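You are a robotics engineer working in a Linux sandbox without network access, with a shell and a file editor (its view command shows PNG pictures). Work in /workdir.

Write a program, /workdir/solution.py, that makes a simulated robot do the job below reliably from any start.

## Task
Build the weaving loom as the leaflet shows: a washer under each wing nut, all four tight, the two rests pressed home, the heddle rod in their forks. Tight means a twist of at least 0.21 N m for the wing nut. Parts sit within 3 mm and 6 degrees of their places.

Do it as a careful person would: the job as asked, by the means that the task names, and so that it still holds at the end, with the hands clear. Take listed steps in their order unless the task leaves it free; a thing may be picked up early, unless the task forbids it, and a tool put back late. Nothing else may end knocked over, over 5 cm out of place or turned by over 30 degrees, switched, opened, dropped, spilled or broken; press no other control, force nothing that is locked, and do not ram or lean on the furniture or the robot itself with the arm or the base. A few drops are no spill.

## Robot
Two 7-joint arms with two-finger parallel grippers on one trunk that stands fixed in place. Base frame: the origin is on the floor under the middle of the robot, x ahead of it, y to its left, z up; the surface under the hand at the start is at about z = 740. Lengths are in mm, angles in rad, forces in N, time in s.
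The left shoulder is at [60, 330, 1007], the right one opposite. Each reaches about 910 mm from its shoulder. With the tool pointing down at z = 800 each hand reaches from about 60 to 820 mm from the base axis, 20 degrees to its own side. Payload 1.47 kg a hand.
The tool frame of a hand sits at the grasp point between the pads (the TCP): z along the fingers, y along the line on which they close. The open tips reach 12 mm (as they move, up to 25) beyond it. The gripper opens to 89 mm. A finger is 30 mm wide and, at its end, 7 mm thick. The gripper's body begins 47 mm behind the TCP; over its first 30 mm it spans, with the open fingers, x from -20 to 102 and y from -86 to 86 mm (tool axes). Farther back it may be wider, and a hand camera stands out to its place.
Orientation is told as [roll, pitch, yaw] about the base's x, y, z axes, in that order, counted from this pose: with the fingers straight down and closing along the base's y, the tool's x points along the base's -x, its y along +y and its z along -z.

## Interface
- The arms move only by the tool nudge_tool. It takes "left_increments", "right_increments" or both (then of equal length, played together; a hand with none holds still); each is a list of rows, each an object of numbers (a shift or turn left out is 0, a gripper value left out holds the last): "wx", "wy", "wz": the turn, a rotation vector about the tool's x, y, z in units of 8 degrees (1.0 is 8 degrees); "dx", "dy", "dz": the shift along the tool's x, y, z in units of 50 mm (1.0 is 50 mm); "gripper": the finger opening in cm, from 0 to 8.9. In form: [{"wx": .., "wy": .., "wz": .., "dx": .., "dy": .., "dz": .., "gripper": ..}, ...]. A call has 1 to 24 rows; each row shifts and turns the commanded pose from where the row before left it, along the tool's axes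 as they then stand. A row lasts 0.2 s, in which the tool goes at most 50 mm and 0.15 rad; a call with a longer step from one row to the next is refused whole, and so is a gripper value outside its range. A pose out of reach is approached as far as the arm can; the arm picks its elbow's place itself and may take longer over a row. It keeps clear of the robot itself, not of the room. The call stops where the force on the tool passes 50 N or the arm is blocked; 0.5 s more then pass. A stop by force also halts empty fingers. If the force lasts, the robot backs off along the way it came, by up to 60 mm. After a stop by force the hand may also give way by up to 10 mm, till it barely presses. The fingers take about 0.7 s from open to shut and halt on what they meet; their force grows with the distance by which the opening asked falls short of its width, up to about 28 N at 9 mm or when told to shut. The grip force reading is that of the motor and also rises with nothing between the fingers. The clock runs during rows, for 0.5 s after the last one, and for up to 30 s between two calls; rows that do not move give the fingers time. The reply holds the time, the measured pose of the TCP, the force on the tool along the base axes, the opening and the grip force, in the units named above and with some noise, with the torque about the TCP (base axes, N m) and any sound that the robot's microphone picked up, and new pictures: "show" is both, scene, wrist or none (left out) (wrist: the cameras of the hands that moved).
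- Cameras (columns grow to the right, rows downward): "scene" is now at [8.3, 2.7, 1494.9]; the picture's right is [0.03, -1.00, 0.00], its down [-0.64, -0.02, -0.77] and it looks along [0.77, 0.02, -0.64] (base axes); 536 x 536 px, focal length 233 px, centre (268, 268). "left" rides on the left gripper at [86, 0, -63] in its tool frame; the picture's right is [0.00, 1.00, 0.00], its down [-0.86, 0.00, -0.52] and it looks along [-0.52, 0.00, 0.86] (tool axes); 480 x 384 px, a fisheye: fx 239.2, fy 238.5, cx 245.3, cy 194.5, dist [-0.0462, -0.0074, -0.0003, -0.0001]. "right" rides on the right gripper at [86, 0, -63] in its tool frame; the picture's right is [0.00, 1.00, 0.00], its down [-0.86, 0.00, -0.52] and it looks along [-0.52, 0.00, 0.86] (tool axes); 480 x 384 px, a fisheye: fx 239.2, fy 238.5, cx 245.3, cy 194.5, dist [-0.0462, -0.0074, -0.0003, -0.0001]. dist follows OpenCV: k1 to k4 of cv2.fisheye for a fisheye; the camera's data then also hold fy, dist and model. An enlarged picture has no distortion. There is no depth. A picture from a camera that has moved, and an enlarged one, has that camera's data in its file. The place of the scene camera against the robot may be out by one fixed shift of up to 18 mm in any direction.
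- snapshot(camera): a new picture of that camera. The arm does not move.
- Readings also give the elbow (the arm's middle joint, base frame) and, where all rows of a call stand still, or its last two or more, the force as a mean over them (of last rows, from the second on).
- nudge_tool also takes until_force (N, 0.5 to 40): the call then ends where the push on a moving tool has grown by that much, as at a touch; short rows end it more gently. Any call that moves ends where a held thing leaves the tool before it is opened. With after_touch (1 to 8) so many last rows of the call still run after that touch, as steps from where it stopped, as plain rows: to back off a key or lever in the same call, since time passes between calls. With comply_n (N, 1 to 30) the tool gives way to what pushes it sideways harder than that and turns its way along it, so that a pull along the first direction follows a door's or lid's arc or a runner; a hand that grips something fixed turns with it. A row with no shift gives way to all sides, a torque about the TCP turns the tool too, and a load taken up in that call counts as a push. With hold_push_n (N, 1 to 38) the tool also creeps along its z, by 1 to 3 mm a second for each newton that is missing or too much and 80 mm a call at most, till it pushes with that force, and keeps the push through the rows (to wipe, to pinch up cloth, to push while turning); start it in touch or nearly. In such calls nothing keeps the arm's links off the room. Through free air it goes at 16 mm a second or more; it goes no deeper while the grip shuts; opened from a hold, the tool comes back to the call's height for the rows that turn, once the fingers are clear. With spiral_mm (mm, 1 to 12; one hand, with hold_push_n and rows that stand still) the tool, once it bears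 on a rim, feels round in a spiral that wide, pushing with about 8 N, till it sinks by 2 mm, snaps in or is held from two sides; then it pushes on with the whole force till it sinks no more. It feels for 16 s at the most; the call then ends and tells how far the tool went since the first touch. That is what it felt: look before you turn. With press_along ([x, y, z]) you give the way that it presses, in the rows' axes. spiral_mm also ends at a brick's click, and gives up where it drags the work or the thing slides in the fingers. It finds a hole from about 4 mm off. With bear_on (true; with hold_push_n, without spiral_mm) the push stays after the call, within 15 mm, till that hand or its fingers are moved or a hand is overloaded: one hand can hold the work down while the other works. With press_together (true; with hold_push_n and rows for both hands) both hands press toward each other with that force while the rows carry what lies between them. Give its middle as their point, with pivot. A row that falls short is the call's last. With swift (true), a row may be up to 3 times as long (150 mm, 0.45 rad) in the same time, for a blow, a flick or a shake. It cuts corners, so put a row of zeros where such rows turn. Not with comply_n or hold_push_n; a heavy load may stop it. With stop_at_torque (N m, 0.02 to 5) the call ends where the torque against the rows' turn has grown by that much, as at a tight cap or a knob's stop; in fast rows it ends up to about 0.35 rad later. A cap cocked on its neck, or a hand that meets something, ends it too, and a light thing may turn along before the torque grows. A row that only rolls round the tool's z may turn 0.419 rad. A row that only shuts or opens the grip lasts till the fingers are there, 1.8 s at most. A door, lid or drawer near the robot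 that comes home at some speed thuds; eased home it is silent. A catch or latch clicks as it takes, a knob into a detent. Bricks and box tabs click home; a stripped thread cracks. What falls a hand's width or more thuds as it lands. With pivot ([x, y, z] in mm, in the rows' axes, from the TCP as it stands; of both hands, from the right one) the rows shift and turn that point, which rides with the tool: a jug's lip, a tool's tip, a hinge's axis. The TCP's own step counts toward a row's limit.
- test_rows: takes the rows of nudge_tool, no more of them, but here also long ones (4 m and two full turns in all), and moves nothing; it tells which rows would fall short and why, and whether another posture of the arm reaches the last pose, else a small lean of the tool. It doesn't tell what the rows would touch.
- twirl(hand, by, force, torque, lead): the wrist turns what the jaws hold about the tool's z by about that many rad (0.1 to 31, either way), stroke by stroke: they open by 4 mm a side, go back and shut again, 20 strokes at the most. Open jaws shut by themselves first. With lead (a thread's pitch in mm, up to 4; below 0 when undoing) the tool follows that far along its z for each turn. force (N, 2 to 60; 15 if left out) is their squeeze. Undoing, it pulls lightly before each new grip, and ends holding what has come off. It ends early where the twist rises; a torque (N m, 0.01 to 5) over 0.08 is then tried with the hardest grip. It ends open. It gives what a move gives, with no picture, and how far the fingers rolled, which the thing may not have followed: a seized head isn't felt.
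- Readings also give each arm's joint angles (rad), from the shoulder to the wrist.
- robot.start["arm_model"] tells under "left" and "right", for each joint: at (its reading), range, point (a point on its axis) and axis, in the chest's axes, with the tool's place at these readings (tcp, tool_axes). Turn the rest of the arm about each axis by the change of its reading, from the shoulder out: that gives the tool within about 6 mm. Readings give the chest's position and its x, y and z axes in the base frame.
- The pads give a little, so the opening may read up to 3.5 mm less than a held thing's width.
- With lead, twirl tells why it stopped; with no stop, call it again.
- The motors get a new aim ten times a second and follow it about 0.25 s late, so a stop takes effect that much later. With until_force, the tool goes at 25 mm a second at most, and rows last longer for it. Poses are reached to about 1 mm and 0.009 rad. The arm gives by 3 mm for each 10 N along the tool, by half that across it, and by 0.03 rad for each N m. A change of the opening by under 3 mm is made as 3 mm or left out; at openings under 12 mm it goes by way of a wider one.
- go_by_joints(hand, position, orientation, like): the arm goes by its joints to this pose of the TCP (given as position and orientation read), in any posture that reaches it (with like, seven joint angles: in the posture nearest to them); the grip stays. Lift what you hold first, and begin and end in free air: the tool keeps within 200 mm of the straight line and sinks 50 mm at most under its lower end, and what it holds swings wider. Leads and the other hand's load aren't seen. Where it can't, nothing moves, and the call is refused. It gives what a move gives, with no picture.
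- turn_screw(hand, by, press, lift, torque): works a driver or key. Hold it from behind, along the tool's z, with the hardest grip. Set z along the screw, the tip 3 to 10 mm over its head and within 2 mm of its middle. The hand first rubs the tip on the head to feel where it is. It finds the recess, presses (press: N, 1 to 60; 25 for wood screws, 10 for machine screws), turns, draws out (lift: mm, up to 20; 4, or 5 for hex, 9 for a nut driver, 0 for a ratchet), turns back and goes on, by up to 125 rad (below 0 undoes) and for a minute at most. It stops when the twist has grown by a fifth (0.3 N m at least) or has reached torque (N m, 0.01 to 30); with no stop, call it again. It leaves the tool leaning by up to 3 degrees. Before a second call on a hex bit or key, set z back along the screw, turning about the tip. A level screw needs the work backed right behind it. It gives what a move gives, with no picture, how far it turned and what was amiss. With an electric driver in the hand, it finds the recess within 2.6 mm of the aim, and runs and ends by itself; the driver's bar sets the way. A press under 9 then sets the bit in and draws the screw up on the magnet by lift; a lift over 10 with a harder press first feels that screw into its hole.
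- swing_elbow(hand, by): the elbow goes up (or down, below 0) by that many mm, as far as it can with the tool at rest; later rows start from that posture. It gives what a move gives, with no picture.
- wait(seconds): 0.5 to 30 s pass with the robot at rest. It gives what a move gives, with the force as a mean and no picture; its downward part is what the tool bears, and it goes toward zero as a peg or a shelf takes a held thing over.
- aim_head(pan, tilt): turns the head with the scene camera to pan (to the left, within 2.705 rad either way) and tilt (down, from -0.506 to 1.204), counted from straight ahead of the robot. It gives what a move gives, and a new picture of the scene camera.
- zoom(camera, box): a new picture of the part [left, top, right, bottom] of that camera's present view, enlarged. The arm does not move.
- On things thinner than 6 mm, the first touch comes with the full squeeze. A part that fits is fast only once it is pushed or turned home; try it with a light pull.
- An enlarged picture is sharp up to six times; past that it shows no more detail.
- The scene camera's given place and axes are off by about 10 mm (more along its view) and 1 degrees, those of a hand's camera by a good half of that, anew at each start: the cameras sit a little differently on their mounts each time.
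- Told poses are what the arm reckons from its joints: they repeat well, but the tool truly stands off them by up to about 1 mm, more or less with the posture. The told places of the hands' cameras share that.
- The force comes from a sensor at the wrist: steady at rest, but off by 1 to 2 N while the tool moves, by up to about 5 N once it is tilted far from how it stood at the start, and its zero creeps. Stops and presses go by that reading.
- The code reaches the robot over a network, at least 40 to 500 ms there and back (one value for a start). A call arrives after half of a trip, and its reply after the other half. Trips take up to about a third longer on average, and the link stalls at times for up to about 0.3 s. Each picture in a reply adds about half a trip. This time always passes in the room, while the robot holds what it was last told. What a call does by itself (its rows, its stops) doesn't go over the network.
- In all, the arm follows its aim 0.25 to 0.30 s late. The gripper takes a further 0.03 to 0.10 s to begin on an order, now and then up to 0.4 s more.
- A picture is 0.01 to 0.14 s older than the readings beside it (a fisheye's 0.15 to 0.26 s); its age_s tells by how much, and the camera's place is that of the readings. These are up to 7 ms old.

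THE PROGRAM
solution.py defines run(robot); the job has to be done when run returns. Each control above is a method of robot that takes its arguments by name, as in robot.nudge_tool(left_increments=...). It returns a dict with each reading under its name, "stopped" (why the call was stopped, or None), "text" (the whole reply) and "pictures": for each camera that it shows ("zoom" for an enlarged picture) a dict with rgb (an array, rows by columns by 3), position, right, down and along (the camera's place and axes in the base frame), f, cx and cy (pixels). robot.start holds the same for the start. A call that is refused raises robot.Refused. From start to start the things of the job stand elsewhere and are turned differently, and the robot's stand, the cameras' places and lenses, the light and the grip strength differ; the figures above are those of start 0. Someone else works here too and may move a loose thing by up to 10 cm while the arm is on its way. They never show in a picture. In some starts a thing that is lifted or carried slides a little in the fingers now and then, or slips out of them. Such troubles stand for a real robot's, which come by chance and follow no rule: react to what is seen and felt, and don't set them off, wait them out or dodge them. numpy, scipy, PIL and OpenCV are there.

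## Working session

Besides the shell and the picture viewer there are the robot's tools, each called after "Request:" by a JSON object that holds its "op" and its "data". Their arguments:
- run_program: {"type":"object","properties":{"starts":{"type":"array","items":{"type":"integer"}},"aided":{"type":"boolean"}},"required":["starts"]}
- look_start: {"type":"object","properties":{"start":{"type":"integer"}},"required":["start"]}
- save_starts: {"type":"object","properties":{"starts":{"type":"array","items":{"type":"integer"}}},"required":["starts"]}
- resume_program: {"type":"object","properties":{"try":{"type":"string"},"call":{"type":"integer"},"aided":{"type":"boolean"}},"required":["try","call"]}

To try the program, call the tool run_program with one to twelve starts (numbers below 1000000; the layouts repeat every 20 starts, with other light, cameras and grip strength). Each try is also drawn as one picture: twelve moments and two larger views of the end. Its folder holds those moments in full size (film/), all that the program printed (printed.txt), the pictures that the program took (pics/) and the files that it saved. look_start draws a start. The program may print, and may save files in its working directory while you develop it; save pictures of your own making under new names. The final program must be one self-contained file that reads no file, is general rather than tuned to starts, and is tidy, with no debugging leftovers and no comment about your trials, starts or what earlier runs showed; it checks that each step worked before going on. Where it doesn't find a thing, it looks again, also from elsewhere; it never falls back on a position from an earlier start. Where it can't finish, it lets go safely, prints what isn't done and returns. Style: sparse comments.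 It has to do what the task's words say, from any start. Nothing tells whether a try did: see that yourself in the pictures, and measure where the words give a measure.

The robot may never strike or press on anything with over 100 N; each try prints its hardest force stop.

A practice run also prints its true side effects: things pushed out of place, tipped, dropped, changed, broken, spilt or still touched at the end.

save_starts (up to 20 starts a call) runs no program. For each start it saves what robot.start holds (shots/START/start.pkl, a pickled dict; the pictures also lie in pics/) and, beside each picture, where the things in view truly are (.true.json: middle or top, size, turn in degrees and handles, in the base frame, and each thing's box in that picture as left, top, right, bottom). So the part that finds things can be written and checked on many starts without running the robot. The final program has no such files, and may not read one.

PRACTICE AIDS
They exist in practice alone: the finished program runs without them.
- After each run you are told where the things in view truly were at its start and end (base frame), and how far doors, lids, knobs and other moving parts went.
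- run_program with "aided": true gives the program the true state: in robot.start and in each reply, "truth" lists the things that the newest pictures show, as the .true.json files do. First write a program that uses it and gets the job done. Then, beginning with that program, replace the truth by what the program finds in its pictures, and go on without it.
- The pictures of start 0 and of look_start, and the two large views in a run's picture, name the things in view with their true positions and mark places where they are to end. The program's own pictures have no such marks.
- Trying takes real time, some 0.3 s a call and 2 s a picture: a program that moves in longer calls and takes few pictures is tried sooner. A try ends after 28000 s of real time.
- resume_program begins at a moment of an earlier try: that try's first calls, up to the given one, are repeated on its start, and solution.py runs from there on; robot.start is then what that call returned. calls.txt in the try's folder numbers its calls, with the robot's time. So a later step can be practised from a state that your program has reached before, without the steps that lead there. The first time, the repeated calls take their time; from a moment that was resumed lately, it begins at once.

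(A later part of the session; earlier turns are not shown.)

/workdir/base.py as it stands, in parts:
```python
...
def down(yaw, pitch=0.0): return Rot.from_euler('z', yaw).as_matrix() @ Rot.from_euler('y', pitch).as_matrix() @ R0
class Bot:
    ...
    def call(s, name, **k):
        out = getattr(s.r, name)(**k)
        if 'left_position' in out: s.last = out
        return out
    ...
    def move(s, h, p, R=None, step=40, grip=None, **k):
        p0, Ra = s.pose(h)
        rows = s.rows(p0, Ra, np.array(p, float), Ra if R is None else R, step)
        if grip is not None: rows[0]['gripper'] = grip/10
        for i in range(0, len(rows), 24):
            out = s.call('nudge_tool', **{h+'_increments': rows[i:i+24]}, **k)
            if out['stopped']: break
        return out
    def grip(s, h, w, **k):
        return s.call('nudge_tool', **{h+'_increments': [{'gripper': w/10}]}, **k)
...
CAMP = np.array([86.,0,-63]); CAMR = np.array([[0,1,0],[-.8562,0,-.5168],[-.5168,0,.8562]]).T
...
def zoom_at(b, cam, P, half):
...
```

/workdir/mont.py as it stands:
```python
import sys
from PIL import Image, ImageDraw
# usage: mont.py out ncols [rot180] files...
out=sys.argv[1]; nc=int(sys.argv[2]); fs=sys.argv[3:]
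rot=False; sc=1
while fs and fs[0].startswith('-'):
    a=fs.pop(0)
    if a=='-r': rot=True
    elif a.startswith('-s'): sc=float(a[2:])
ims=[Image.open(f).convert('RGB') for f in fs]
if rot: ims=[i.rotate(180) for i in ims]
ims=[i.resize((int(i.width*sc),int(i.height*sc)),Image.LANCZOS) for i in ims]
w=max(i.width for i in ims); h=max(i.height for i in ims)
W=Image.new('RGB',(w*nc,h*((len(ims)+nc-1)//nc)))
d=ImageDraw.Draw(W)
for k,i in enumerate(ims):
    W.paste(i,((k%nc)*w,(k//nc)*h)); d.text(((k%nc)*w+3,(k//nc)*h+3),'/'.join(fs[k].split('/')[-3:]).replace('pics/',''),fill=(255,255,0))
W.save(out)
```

View /workdir/tmp/a.png

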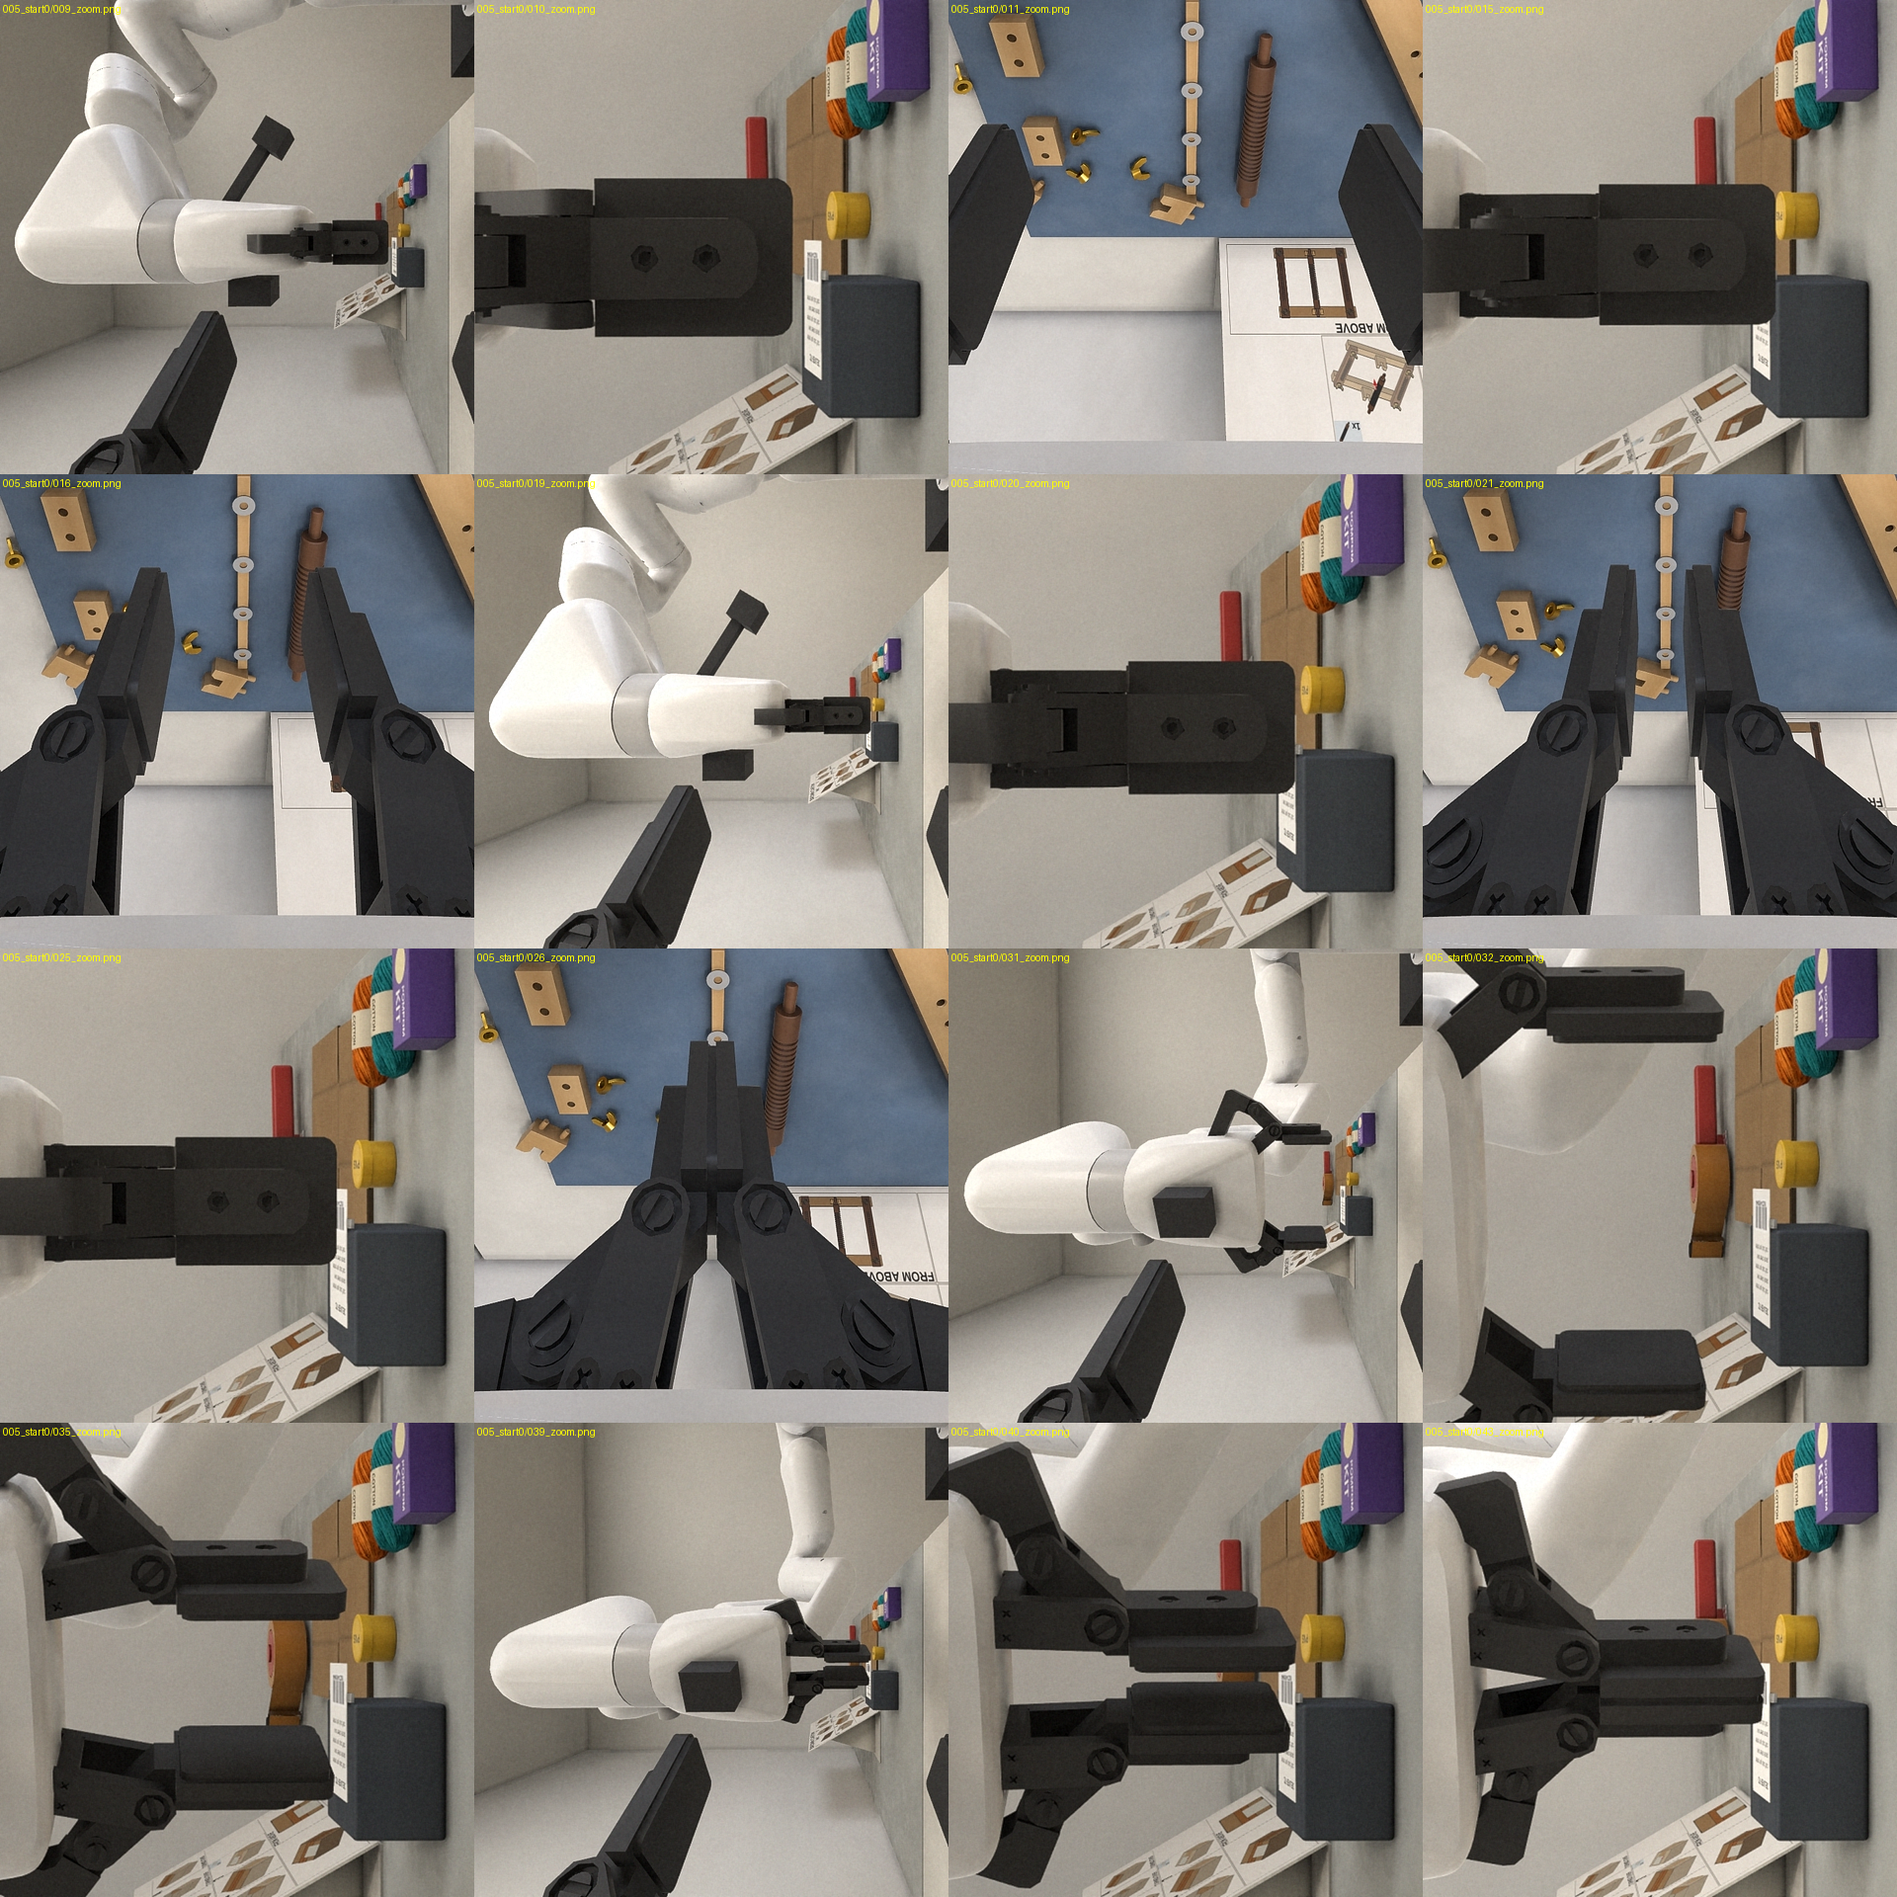

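```bash
cd /workdir; cat runs/005_start0/pics/011_zoom.json; echo; cat runs/004_start0/pics/018_right.json; echo; cat runs/004_start0/pics/025_zoom.json; echo
cat >> base.py <<'E'
LOG=[]
def keep(b, o, tag):
    for c,p in o['pictures'].items():
        LOG.append(dict(tag=tag, cam=c, pic=p, last={k:v for k,v in b.last.items() if k not in('pictures','text','arm_model')}))
def dump(name='log.pkl'):
    pickle.dump(LOG, open(name,'wb'))
E
cat > prog.py <<'E'
def run(robot):
    b = Bot(robot)
    for h,s in (('left',1),('right',-1)):
        b.move(h, [330, 200*s, 880], down(0))
        for w in (89, 60, 30, 0):
            b.grip(h, w); b.call('wait', seconds=0.5)
            keep(b, robot.zoom(camera=h, box=[145,185,345,385-1]), ('fing',h,w))
            if w==89: keep(b, robot.zoom(camera=h, box=[50,220,200,370]), ('fing',h,w)); keep(b, robot.zoom(camera=h, box=[290,220,440,370]), ('fing',h,w)); keep(b, robot.snapshot(camera=h), ('fing',h,w))
        b.grip(h,89)
    h='right'
    for d in (0,0,0.004,0.004,0.004,0.004,0.004,0.02,0.02,-0.004,-0.004,-0.004,-0.004,-0.02):
        o=b.call('nudge_tool', right_increments=[dict(dx=d)]); a=o['right_position']; o=b.call('wait',seconds=0.5)
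        print(d*50, a, o['right_position'], o['right_orientation'], o['right_joint angles'])
    b.move('left',[400,400,1000])
    T = np.array([610,-205,755.])
    for yaw,pitch,dist,off in [(0,0.3,230,0),(0,0,230,0),(0,0.54,200,0),(-0.8,0.2,230,0),(-1.57,0.2,230,0),(-2.3,0.2,230,0),(-3.1,0.2,230,0),(-3.1,0.54,260,0),(-3.9,0.2,230,0),(-4.7,0.2,230,0),(-3.1,-0.2,230,0),(-1.57,-0.2,230,0),(-1.57,0.54,230,0),(0,0.3,330,0)]:
        R = down(yaw,pitch); Rc=R@CAMR
        look = Rc@np.array([0,-0.15,1]); look/=np.linalg.norm(look)
        p = T-dist*look-R@CAMP
        o=b.move(h,p,R); o=b.call('wait',seconds=0.5)
        print(yaw,pitch,p.round(1),o['right_position'],o['right_orientation'],o['right_joint angles'])
        keep(b, zoom_at(b,h,T,105), ('cal',h))
    dump()
E
cat base.py prog.py > solution.py
```

```text
{"position": [413.7, -129.0, 1013.5], "right": [0.0024, 1.0, 0.0005], "down": [0.8558, -0.0023, 0.5174], "along": [0.5174, -0.0007, -0.8558], "f": 382.0, "cx": 240.7, "cy": 29.0, "age_s": 0.192}
{"position": [663.7, -214.0, 912.7], "right": [0.0007, 1.0, 0.0017], "down": [0.9002, -0.0013, 0.4354], "along": [0.4354, 0.0013, -0.9002], "f": 239.2, "cx": 245.3, "cy": 194.5, "fy": 238.5, "dist": [-0.0462, -0.0074, -0.0003, -0.0001], "model": "fisheye", "age_s": 0.214}
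{"position": [663.7, -214.0, 912.8], "right": [0.0004, 1.0, 0.0017], "down": [0.9002, -0.001, 0.4355], "along": [0.4355, 0.0014, -0.9002], "f": 1018.2, "cx": 784.8, "cy": 93.5, "age_s": 0.204}
```

Request:
{"op": "run_program", "data": {"starts": [0]}}

```text
start 0: the program ran to its end; ended at 101 s after 105 calls; force stops 0; side effects: none; picture: runs/007_start0/film.png
truly, at the start (base frame, mm): loom rail middle [660.0, 229.0, 773.0], turned 11.0 degrees; warp beam middle [659.0, 385.0, 761.0], turned 0.0 degrees; warp beam middle [706.0, 442.0, 761.0], turned -179.0 degrees; steel washer middle [569.0, -125.0, 758.0], turned -90.0 degrees; steel washer middle [629.0, -125.0, 758.0], turned -90.0 degrees; steel washer middle [689.0, -125.0, 758.0], turned -90.0 degrees; heddle rod middle [679.0, -67.0, 760.0], turned -90.0 degrees; heddle rest middle [765.0, -305.0, 757.0], turned 50.0 degrees; heddle rest middle [793.0, -139.0, 757.0], turned -25.0 degrees; wing nut middle [741.0, -239.0, 755.0], turned -52.0 degrees; wing nut middle [627.0, -329.0, 748.0], turned -5.0 degrees; wing nut middle [691.0, -229.0, 754.0], turned 126.0 degrees; wing nut middle [738.0, -177.0, 754.0], turned -174.0 degrees; loom rail middle [594.0, 55.0, 773.0], turned 33.0 degrees; work board middle [689.0, 120.0, 751.0], turned -90.0 degrees
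truly, at the end (base frame, mm): loom rail middle [660.0, 229.0, 773.0], turned 11.0 degrees; warp beam middle [659.0, 385.0, 761.0], turned 0.0 degrees; warp beam middle [706.0, 442.0, 761.0], turned -179.0 degrees; steel washer middle [569.0, -125.0, 758.0], turned -90.0 degrees; steel washer middle [629.0, -125.0, 758.0], turned -90.0 degrees; steel washer middle [689.0, -125.0, 758.0], turned -90.0 degrees; steel washer middle [749.0, -125.0, 758.0], turned -90.0 degrees; heddle rod middle [679.0, -67.0, 760.0], turned -90.0 degrees; heddle rest middle [765.0, -305.0, 757.0], turned 50.0 degrees; heddle rest middle [793.0, -139.0, 757.0], turned -25.0 degrees; wing nut middle [741.0, -239.0, 755.0], turned -52.0 degrees; wing nut middle [627.0, -329.0, 748.0], turned -5.0 degrees; wing nut middle [691.0, -229.0, 754.0], turned 126.0 degrees; wing nut middle [738.0, -177.0, 754.0], turned -174.0 degrees; loom rail middle [594.0, 55.0, 773.0], turned 33.0 degrees; work board middle [689.0, 120.0, 751.0], turned -90.0 degrees
002] [1.318, -0.714, -0.862, 2.724, -0.62, 1.025, -2.192]
-0.2 [327.1, -200.3, 880.4] [327.1, -200.3, 880.4] [0.002, 0.0, -0.002] [1.318, -0.714, -0.862, 2.724, -0.62, 1.025, -2.192]
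-0.2 [327.1, -200.3, 880.4] [327.1, -200.3, 880.4] [0.002, 0.0, -0.002] [1.318, -0.714, -0.862, 2.724, -0.62, 1.025, -2.192]
-0.2 [327.1, -200.3, 880.4] [327.1, -200.3, 880.4] [0.002, 0.0, -0.002] [1.318, -0.714, -0.862, 2.724, -0.62, 1.025, -2.192]
-0.2 [328.2, -200.3, 880.3] [328.2, -200.4, 880.3] [0.002, 0.0, -0.002] [1.319, -0.71, -0.866, 2.723, -0.618, 1.023, -2.194]
-1.0 [329.4, -200.1, 880.5] [329.4, -200.1, 880.4] [0.002, 0.0, -0.002] [1.321, -0.707, -0.867, 2.719, -0.618, 1.021, -2.196]
0 0.3 [ 651.9 -205.   898.4] [650.9, -204.4, 898.6] [-0.004, 0.3, 0.004] [2.909, -1.007, -2.229, 0.956, -0.606, 1.726, -2.667]
0 0 [ 607.7 -205.   904.4] [608.3, -205.0, 904.0] [0.005, -0.002, -0.004] [2.491, -0.644, -2.047, 1.723, -0.614, 1.162, -2.519]
0 0.54 [ 680.4 -205.   854.6] [658.4, -204.8, 869.1] [-0.003, 0.382, 0.0] [3.054, -1.173, -2.286, 0.651, -0.627, 1.866, -2.735]
-0.8 0.2 [ 629.1 -224.6  901.8] [629.0, -224.6, 901.6] [-0.002, 0.199, -0.801] [2.597, -0.723, -2.215, 1.497, -0.4, 1.288, -1.934]
-1.57 0.2 [ 610.  -232.4  901.8] [610.4, -233.1, 901.9] [0.0, 0.203, -1.569] [2.477, -0.501, -2.244, 1.805, -0.222, 0.984, -1.29]
-2.3 0.2 [ 591.8 -225.4  901.8] [592.1, -225.3, 901.5] [0.004, 0.202, -2.3] [2.557, -0.283, -2.358, 2.033, -0.108, 0.745, -0.606]
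-3.1 0.2 [ 582.6 -206.1  901.8] [581.9, -205.6, 902.2] [-0.004, 0.199, -3.101] [2.663, -0.227, -2.389, 2.086, -0.293, 0.712, 0.41]
-3.1 0.54 [ 530.9 -208.3  914. ] [531.3, -208.3, 914.3] [0.002, 0.539, -3.098] [2.608, 0.162, -2.334, 2.562, -0.093, 0.169, 0.346]
-3.9 0.2 [ 590.1 -186.2  901.8] [590.4, -186.7, 901.8] [0.002, 0.201, 2.382] [2.644, -0.417, -2.217, 1.899, -0.627, 0.988, 1.484]
-4.7 0.2 [ 609.7 -177.6  901.8] [609.5, -177.6, 901.5] [0.0, 0.196, 1.583] [2.822, -0.6, -2.293, 1.611, -0.648, 1.274, 2.26]
-3.1 -0.2 [ 641.9 -203.7  900.9] [642.0, -203.9, 900.9] [0.002, -0.206, -3.105] [2.726, -0.958, -2.044, 1.22, -0.723, 1.595, 0.548]
-1.57 -0.2 [ 610.  -173.   900.9] [610.2, -172.8, 900.8] [0.002, -0.201, -1.567] [2.615, -0.918, -1.829, 1.559, -1.03, 1.529, -0.684]
-1.57 0.54 [ 610.1 -279.8  884.3] [609.5, -279.0, 884.1] [0.006, 0.537, -1.571] [1.965, -1.285, -1.602, 1.798, -0.831, 1.189, -1.077]
0 0.3 [ 642.5 -205.   997.9] [642.9, -206.6, 998.3] [0.002, 0.307, 0.0] [3.056, -1.129, -1.761, 0.476, -1.051, 2.155, -2.67]
```

```bash
cd /workdir; head -14 runs/007_start0/printed.txt; ls runs/007_start0; python3 mont.py tmp/a.png 5 -s0.75 $(ls runs/007_start0/pics/*zoom.png | tail -20)
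```

```text
0 [330.4, -200.2, 880.5] [330.4, -200.2, 880.5] [0.002, 0.0, -0.002] [1.323, -0.705, -0.871, 2.716, -0.618, 1.021, -2.197]
0 [330.4, -200.2, 880.6] [330.4, -200.2, 880.5] [0.002, 0.0, -0.002] [1.323, -0.705, -0.871, 2.716, -0.618, 1.021, -2.197]
0.2 [330.4, -200.2, 880.5] [330.4, -200.2, 880.5] [0.002, 0.0, -0.002] [1.323, -0.705, -0.871, 2.716, -0.618, 1.021, -2.197]
0.2 [330.4, -200.2, 880.5] [330.4, -200.2, 880.6] [0.002, 0.0, -0.002] [1.323, -0.705, -0.871, 2.716, -0.618, 1.021, -2.197]
0.2 [329.2, -200.3, 880.2] [329.3, -200.3, 880.2] [0.002, 0.0, -0.002] [1.321, -0.707, -0.869, 2.719, -0.618, 1.023, -2.196]
0.2 [329.3, -200.3, 880.2] [329.3, -200.2, 880.2] [0.002, 0.0, -0.002] [1.321, -0.707, -0.869, 2.719, -0.618, 1.023, -2.196]
0.2 [329.3, -200.3, 880.2] [329.3, -200.3, 880.2] [0.002, 0.0, -0.002] [1.321, -0.707, -0.869, 2.719, -0.618, 1.023, -2.196]
1.0 [328.4, -200.2, 880.4] [328.5, -200.2, 880.4] [0.002, 0.0, -0.002] [1.319, -0.71, -0.866, 2.721, -0.618, 1.023, -2.194]
1.0 [327.0, -200.3, 880.4] [327.1, -200.3, 880.4] [0.002, 0.0, -0.002] [1.318, -0.714, -0.862, 2.724, -0.62, 1.025, -2.192]
-0.2 [327.1, -200.3, 880.4] [327.1, -200.3, 880.4] [0.002, 0.0, -0.002] [1.318, -0.714, -0.862, 2.724, -0.62, 1.025, -2.192]
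-0.2 [327.1, -200.3, 880.4] [327.1, -200.3, 880.4] [0.002, 0.0, -0.002] [1.318, -0.714, -0.862, 2.724, -0.62, 1.025, -2.192]
-0.2 [327.1, -200.3, 880.4] [327.1, -200.3, 880.4] [0.002, 0.0, -0.002] [1.318, -0.714, -0.862, 2.724, -0.62, 1.025, -2.192]
-0.2 [328.2, -200.3, 880.3] [328.2, -200.4, 880.3] [0.002, 0.0, -0.002] [1.319, -0.71, -0.866, 2.723, -0.618, 1.023, -2.194]
-1.0 [329.4, -200.1, 880.5] [329.4, -200.1, 880.4] [0.002, 0.0, -0.002] [1.321, -0.707, -0.867, 2.719, -0.618, 1.021, -2.196]
calls.txt
film
film.png
log.pkl
pics
printed.txt
solution.py
```

View /workdir/tmp/a.png

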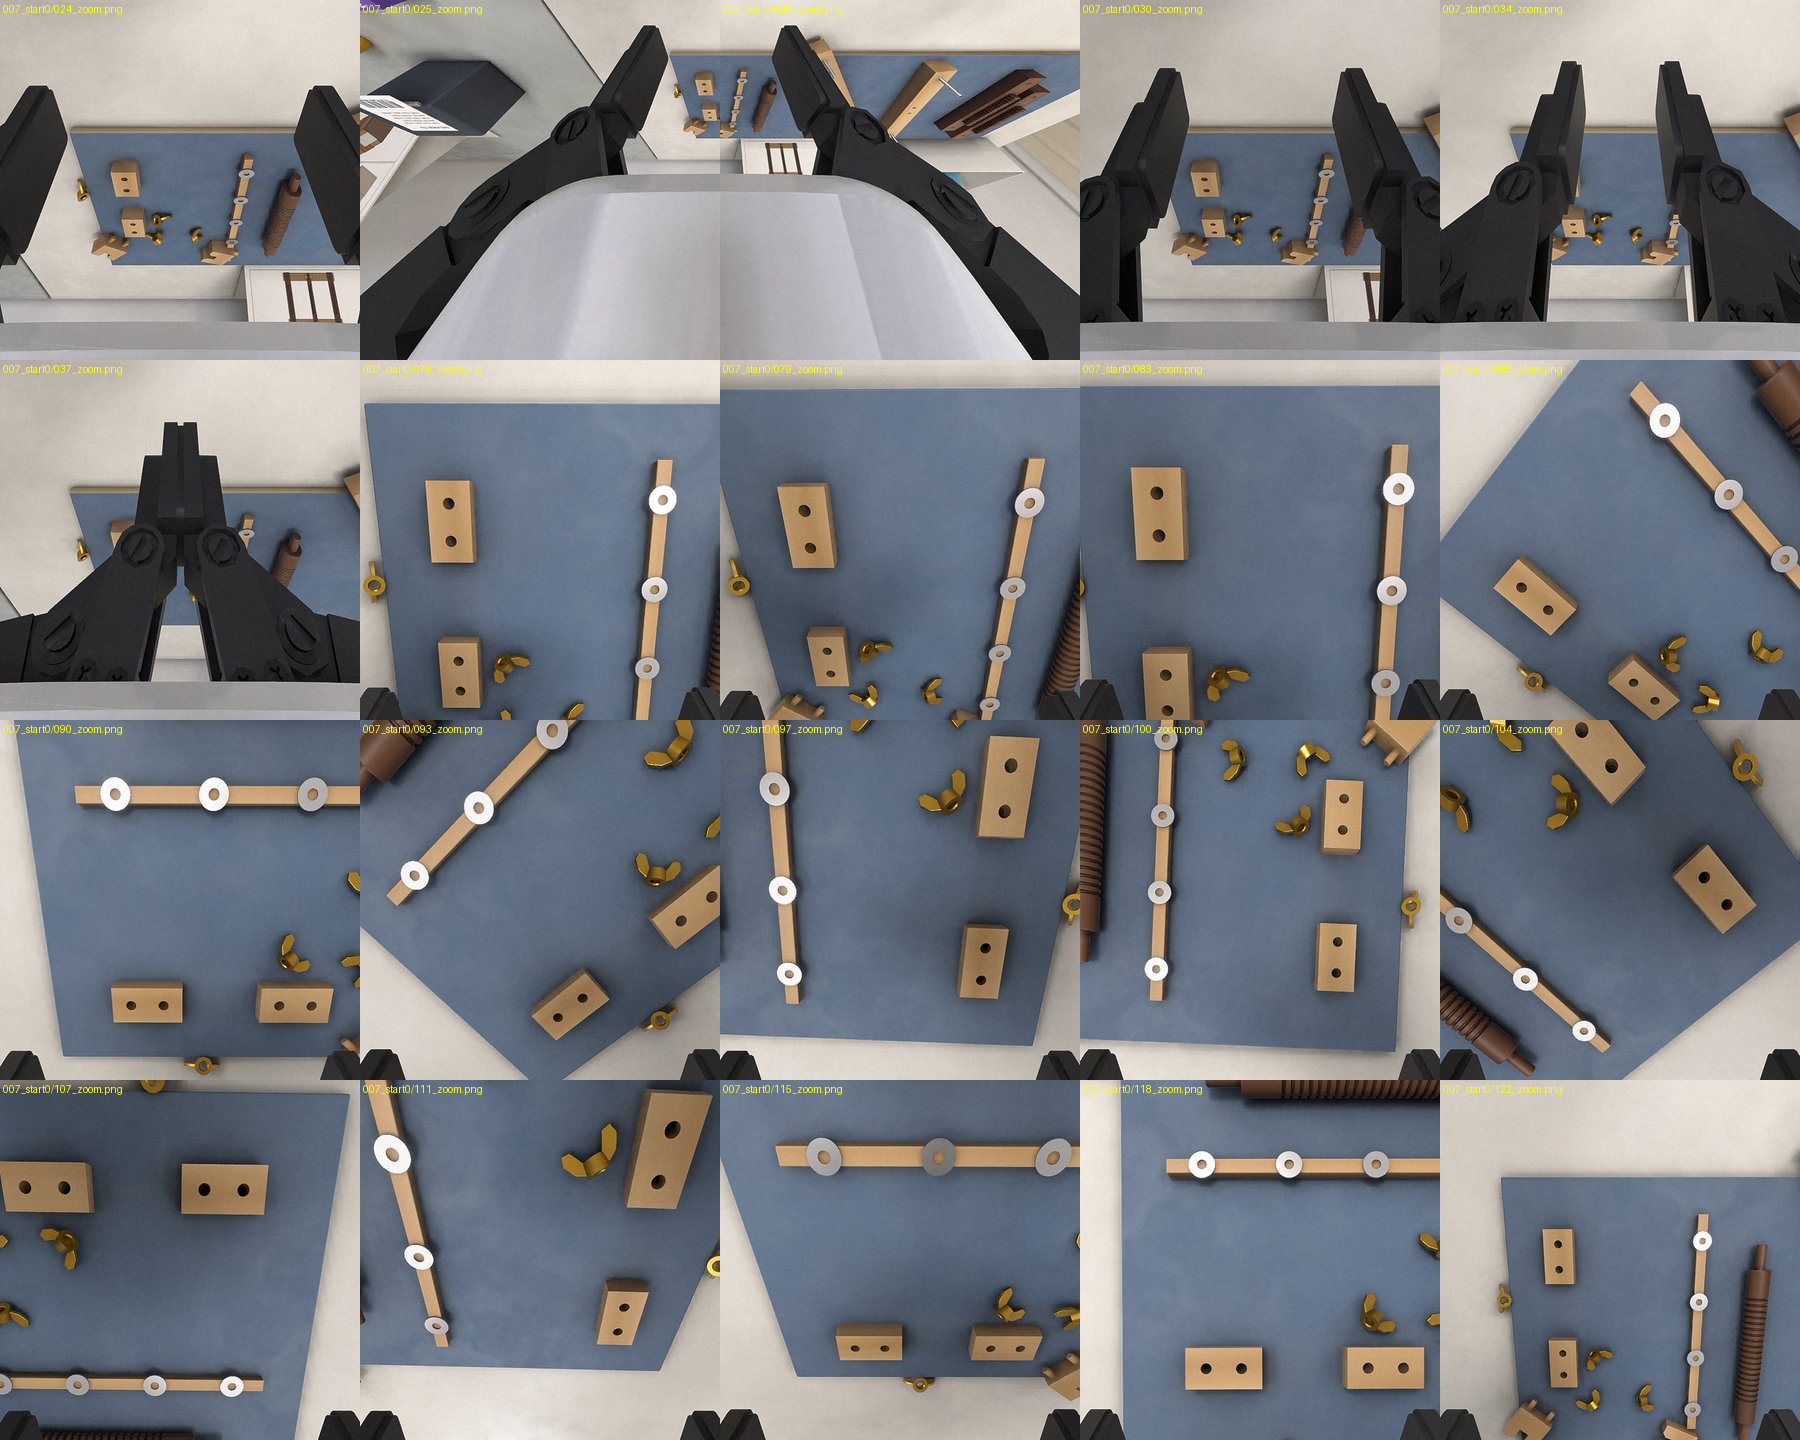

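```bash
cd /workdir
cat > geom.py <<'E'
import numpy as np
import cv2
from scipy.spatial import ConvexHull
from scipy.spatial.transform import Rotation as Rot

UP = np.array([0.0, 0.0, 1.0])


def unit(v):
    v = np.asarray(v, float)
    return v / (np.linalg.norm(v, axis=-1, keepdims=True) + 1e-12)


def turn(vec):
    return Rot.from_rotvec(vec).as_matrix()


def rz(a):
    return turn([0, 0, a])


def frame(R=None, p=(0, 0, 0)):
    T = np.eye(4)
    if R is not None:
        T[:3, :3] = R
    T[:3, 3] = p
    return T


def inv(T):
    return frame(T[:3, :3].T, -T[:3, :3].T @ T[:3, 3])


def apply(T, P):
    return np.asarray(P, float) @ T[:3, :3].T + T[:3, 3]


def wrap(a, period=2 * np.pi):
    return (a + period / 2) % period - period / 2


def box(x, y, z):
    return np.array([[a, b, c] for a in x for b in y for c in z], float)


def ring(r, z, x=0.0, y=0.0, n=32):
    a = np.arange(n) * 2 * np.pi / n
    return np.stack([x + r * np.cos(a), y + r * np.sin(a), np.full(n, float(z))], 1)


def lathe(profile, x=0.0, y=0.0, n=32):
    return np.vstack([ring(r, z, x, y, n) for r, z in profile])


def prism(outline_xz, half_y):
    return np.array([[x, s * half_y, z] for x, z in outline_xz for s in (-1, 1)], float)


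class Shape:
    """A union of convex parts, with the rims of its holes as extra edges."""

    def __init__(self, parts, rims=()):
        self.parts = [np.asarray(p, float) for p in parts]
        self.planes, edges, n1, n2, owner = [], [], [], [], []
        first = 0
        for k, p in enumerate(self.parts):
            hull = ConvexHull(p)
            eq = hull.equations
            self.planes.append(eq[np.unique(eq.round(5), axis=0, return_index=True)[1]])
            for f, (tri, near) in enumerate(zip(hull.simplices, hull.neighbors)):
                for c, g in enumerate(near):
                    if g > f and eq[f, :3] @ eq[g, :3] < 0.9999:
                        edges.append(first + np.delete(tri, c))
                        n1.append(eq[f, :3]), n2.append(eq[g, :3]), owner.append(k)
            first += len(p)
        for pts, normal in rims:
            for i in range(len(pts)):
                edges.append([first + i, first + (i + 1) % len(pts)])
                n1.append(normal), n2.append(normal), owner.append(-1)
            first += len(pts)
        self.V = np.vstack(self.parts + [pts for pts, _ in rims])
        self.E, self.owner = np.array(edges), np.array(owner)
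        self.n1, self.n2 = np.array(n1, float), np.array(n2, float)
        self.sharp = ((self.n1 * self.n2).sum(1) < 0.8) | (self.owner < 0)
        self.centres = np.array([p.mean(0) for p in self.parts] + [np.zeros(3)])

    def blocks(self, eye, P, reach=1.0, grow=-0.03):
        """Which of the lines from eye to P, cut off at that share of their length, pass through it."""
        hit = np.zeros(len(P), bool)
        for eq in self.planes:
            start = eq[:, :3] @ eye + eq[:, 3] - grow
            rate = (P - eye) @ eq[:, :3].T
            t = -start / np.where(np.abs(rate) < 1e-9, 1e-9, rate)
            enter = np.where(rate < 0, t, 0).max(1)
            leave = np.where(rate >= 0, t, reach).min(1)
            hit |= enter < np.minimum(leave, reach)
        return hit

    def gap(self, P):
        """A lower bound on the distance of each point from it; below 0 inside."""
        return np.min([(P @ eq[:, :3].T + eq[:, 3]).max(1) for eq in self.planes], 0)


class View:
    """A picture with its camera; fix is the camera's true pose in its told frame."""

    def __init__(self, pic, fix=np.eye(4)):
        self.rgb = np.asarray(pic['rgb'])
        axes = np.stack([pic['right'], pic['down'], pic['along']], 1)
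        self.told = frame(Rot.from_matrix(axes).as_matrix(), pic['position'])
        self.T = self.told @ fix
        self.f = np.array([pic['f'], pic.get('fy', pic['f'])])
        self.c = np.array([pic['cx'], pic['cy']]) - 0.5
        self.k = np.asarray(pic['dist']) if pic.get('model') == 'fisheye' else None
        self.size = np.array(self.rgb.shape[1::-1])
        self.smooth = cv2.GaussianBlur(self.rgb.astype(np.float32), (0, 0), 0.8)
        self.hidden_by = []

    def bend(self, t):
        return t * (1 + sum(k * t ** (2 * i + 2) for i, k in enumerate(self.k)))

    def pixels(self, Q):
        if self.k is None:
            return self.c + self.f * Q[..., :2] / np.maximum(Q[..., 2:], 1e-3)
        r = np.linalg.norm(Q[..., :2], axis=-1, keepdims=True) + 1e-9
        return self.c + self.f * Q[..., :2] / r * self.bend(np.minimum(np.arctan2(r, Q[..., 2:]), 1.5))

    def project(self, P):
        return self.pixels(apply(inv(self.T), P))

    def rays(self, uv):
        q = (np.asarray(uv, float) - self.c) / self.f
        if self.k is not None:
            r = np.linalg.norm(q, axis=-1, keepdims=True) + 1e-9
            t = np.linspace(0, 1.5, 300)
            q = q / r * np.tan(np.interp(r, self.bend(t), t))
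        return unit(np.concatenate([q, np.ones_like(q[..., :1])], -1)) @ self.T[:3, :3].T

    def on_plane(self, uv, z):
        d = self.rays(uv)
        return self.T[:3, 3] + d * (z - self.T[2, 3]) / np.minimum(d[..., 2:], -1e-3)

    def inside(self, uv, margin=2):
        return ((uv > margin) & (uv < self.size - 1 - margin)).all(-1)

    def sees(self, P, grow=1.5):
        ok = self.inside(self.project(P))
        for shape, T in self.hidden_by:
            back = inv(T)
            ok &= ~shape.blocks(apply(back, self.T[:3, 3]), apply(back, P), grow=grow)
        return ok

    def scale(self, P):
        """Pixels per mm at P."""
        q = apply(inv(self.T), P)
        return self.f[0] / (q[2] if self.k is None else np.linalg.norm(q))


def sample(image, uv):
    flat = uv.reshape(-1, 2).astype(np.float32)
    rows = np.zeros((-(-len(flat) // 1024) * 1024, 2), np.float32)
    rows[:len(flat)] = flat
    out = cv2.remap(image, rows.reshape(-1, 1024, 2), None, cv2.INTER_LINEAR, borderMode=cv2.BORDER_REPLICATE)
    return out.reshape(len(rows), -1)[:len(flat)].reshape(uv.shape[:-1] + image.shape[2:])


def edge_points(view, shape, T, step=5.0, creases=True):
    """Points on the edges of the shape that the view shows: edge, share along it, picture normal, on the outline."""
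    eye = apply(inv(T), view.T[:3, 3])
    A, B = shape.V[shape.E[:, 0]], shape.V[shape.E[:, 1]]
    to_eye = unit(eye - A)
    f1, f2 = (shape.n1 * to_eye).sum(1), (shape.n2 * to_eye).sum(1)
    border = (f1 > 0) != (f2 > 0)
    crease = shape.sharp & (np.minimum(f1, f2) > 0.2) & ((shape.owner < 0) | creases)
    e = np.flatnonzero(border | crease)
    length = np.linalg.norm(view.project(apply(T, A[e])) - view.project(apply(T, B[e])), axis=1)
    count = np.minimum(length, 1500) / step
    marks = np.cumsum(count)
    at = np.arange(0.5, marks[-1]) if len(e) else np.zeros(0)
    k = np.searchsorted(marks, at)
    e, t = e[k], 1 - (marks[k] - at) / count[k]
    P = A[e] + t[:, None] * (B[e] - A[e])
    keep = view.sees(apply(T, P)) & ~shape.blocks(eye, P)
    e, t, P = e[keep], t[keep], P[keep]
    uv = view.project(apply(T, P))
    along = unit(view.project(apply(T, P + 0.1 * unit(B[e] - A[e]))) - uv)
    normal = np.stack([along[:, 1], -along[:, 0]], 1)
    outward = view.project(apply(T, P + 0.1 * unit(P - shape.centres[shape.owner[e]]))) - uv
    normal *= np.where((normal * outward).sum(1) < 0, -1, 1)[:, None]
    outline = border[e] & ~shape.blocks(eye, P, reach=3.0)
    return e, t, P, uv, normal, outline


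def find_edges(view, uv, normal, outline, reach, tint=None):
    """The offset along each normal to the picture's edge, and that edge's weight."""
    s = np.arange(-reach - 1.5, reach + 1.51, 0.5)
    along = np.stack([-normal[:, 1], normal[:, 0]], 1)
    at = uv[:, None, None] + s[None, :, None, None] * normal[:, None, None] \
        + np.array([-1.5, 0, 1.5])[None, None, :, None] * along[:, None, None]
    colour = sample(view.smooth, at).mean(2)
    slope = np.linalg.norm(colour[:, 2:] - colour[:, :-2], axis=2)
    score = slope / (colour[:, 1:-1].mean(2) + 40)
    if tint is not None:
        level = tint(colour)
        fall = np.pad(level[:, :-4] - level[:, 4:], ((0, 0), (1, 1)), 'edge')
        score = np.where(outline[:, None], score * np.clip(fall / 0.15, 0.02, 1), score)
    s = s[1:-1]
    peak = (slope[:, 1:-1] >= slope[:, :-2]) & (slope[:, 1:-1] > slope[:, 2:])
    best = (np.sqrt(score[:, 1:-1]) * peak * np.exp(-0.5 * (s[1:-1] / reach) ** 2)).argmax(1) + 1
    i = np.arange(len(uv))
    a, b, c = slope[i, best - 1], slope[i, best], slope[i, best + 1]
    shift = np.clip(0.25 * (a - c) / np.minimum(a - 2 * b + c, -1e-6), -0.5, 0.5)
    weight = np.clip((score[i, best] - 0.02) / 0.1, 0, 1) * peak[i, best - 1]
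    return s[best] + shift, weight
E
cat > devfit.py <<'E'
from geom import *
import pickle
from scipy.optimize import least_squares
def p6(x): return frame(turn(np.array(x[3:6])/100), x[:3])
def draw(view, items, sc=2, step=3):
    im=cv2.resize(view.rgb,None,fx=sc,fy=sc,interpolation=cv2.INTER_CUBIC).copy()
    for shape,T in items:
        e,t,P,uv,n,o=edge_points(view,shape,T,step)
        for q,oo in zip(uv,o):
            q=np.round((q+0.5)*sc-0.5).astype(int); cv2.circle(im,tuple(int(a) for a in q),0 if sc<2 else 1,(255,0,0) if oo else (0,255,0),-1)
    return im
def tile(ims,nc,name):
    h=max(i.shape[0] for i in ims); w=max(i.shape[1] for i in ims)
    W=np.zeros((h*((len(ims)+nc-1)//nc),w*nc,3),np.uint8)
    for k,i in enumerate(ims): W[k//nc*h:k//nc*h+i.shape[0],k%nc*w:k%nc*w+i.shape[1]]=i
    cv2.imwrite(name,W[...,::-1])
def bundle(views, x0, scene, reaches=(12,8,5,3,2,2), prior=None, verbose=True, creases=True, step=5):
    """scene(x, full) -> (list of cam poses, list of (Shape or V, T, view idx list or None, tint))"""
    x=np.array(x0,float); x0=x.copy()
    for reach in reaches:
        cams,items=scene(x,True); obs=[]
        for vi,v in enumerate(views):
            v.T=cams[vi]
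            for k,(shape,T,vs,tint) in enumerate(items):
                if vs is not None and vi not in vs: continue
                e,t,P,uv,n,o=edge_points(v,shape,T,step,creases)
                if len(e)<3: continue
                d,w=find_edges(v,uv,n,o,reach,tint)
                g=w>0
                obs.append((vi,k,shape.E[e[g]],t[g],(uv+d[:,None]*n)[g],n[g],w[g]))
        def res(x,split=False):
            cams,items=scene(x,False); out=[]
            for vi,k,E,t,q,n,w in obs:
                V,T=items[k][:2]
                if isinstance(V,Shape): V=V.V
                P=V[E[:,0]]+t[:,None]*(V[E[:,1]]-V[E[:,0]])
                out.append(((views[vi].pixels(apply(inv(cams[vi])@T,P))-q)*n).sum(1)*(1 if split else w))
            if split: return out
            if prior is not None: out.append((x-x0)/prior)
            return np.concatenate(out)
        x=least_squares(res,x,loss='cauchy',f_scale=reach/4,max_nfev=12).x
        r=np.concatenate(res(x,True))
        if verbose: print(reach,len(r),'med',np.median(abs(r)).round(3),'inl',(abs(r)<1).mean().round(2))
    cams,items=scene(x,True)
    for v,c in zip(views,cams): v.T=c
    return x,items
def warm(c): return np.log((c[...,0]+8)/(c[...,2]+8))
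E
cat > cal1.py <<'E'
from devfit import *
L=pickle.load(open('runs/007_start0/log.pkl','rb'))
views=[View(l['pic']) for l in L if l['tag'][0]=='cal']
# coarse: triangulate by blobs
def sc(x,full,per=False):
    fix=p6(x[:6]); bx,by,bz,yaw=x[6:10]; T=frame(rz(yaw/100),[bx,by,bz])
    l,w,h,hr,hs,b1,b2,by2,sl0,sl1,sw,sh,sy,wr=x[10:24]
    items=[]
    for b in (b1,b2):
        parts=[box((b-l/2,b+l/2),(by2-w/2,by2+w/2),(0,h))]; rims=[(ring(hr,h,b+s*hs,by2),UP) for s in(-1,1)]
        items.append((Shape(parts,rims) if full else np.vstack(parts+[r for r,_ in rims]),T,None,warm))
    parts=[box((sl0,sl1),(sy-sw/2,sy+sw/2),(0,sh))]+[lathe([(wr,sh),(wr,sh+1.6)],a,sy) for a in(-120,-60,0,60)]
    items.append((Shape(parts) if full else np.vstack(parts),T,None,None))
    parts=[box((-180,180),(-440,440),(-9,0))]
    items.append((Shape(parts) if full else np.vstack(parts),T,None,None))
    return [v.told@fix@(p6(np.r_[x[24+3*i:27+3*i],0,0,0]) if len(x)>24 else np.eye(4)) for i,v in enumerate(views)],items
x0=np.array([0,0,0,0,0,0,689,120,749,0, 52,28,14,3.6,12,-105,0,-385,-145,85,9,8,-245,9.])
cams,items=sc(x0,True)
tile([draw(v,[i[:2] for i in items],1,2) for v in views[:8]],4,'tmp/a.png')
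E
python3 cal1.py
```

```text
(no output)
```

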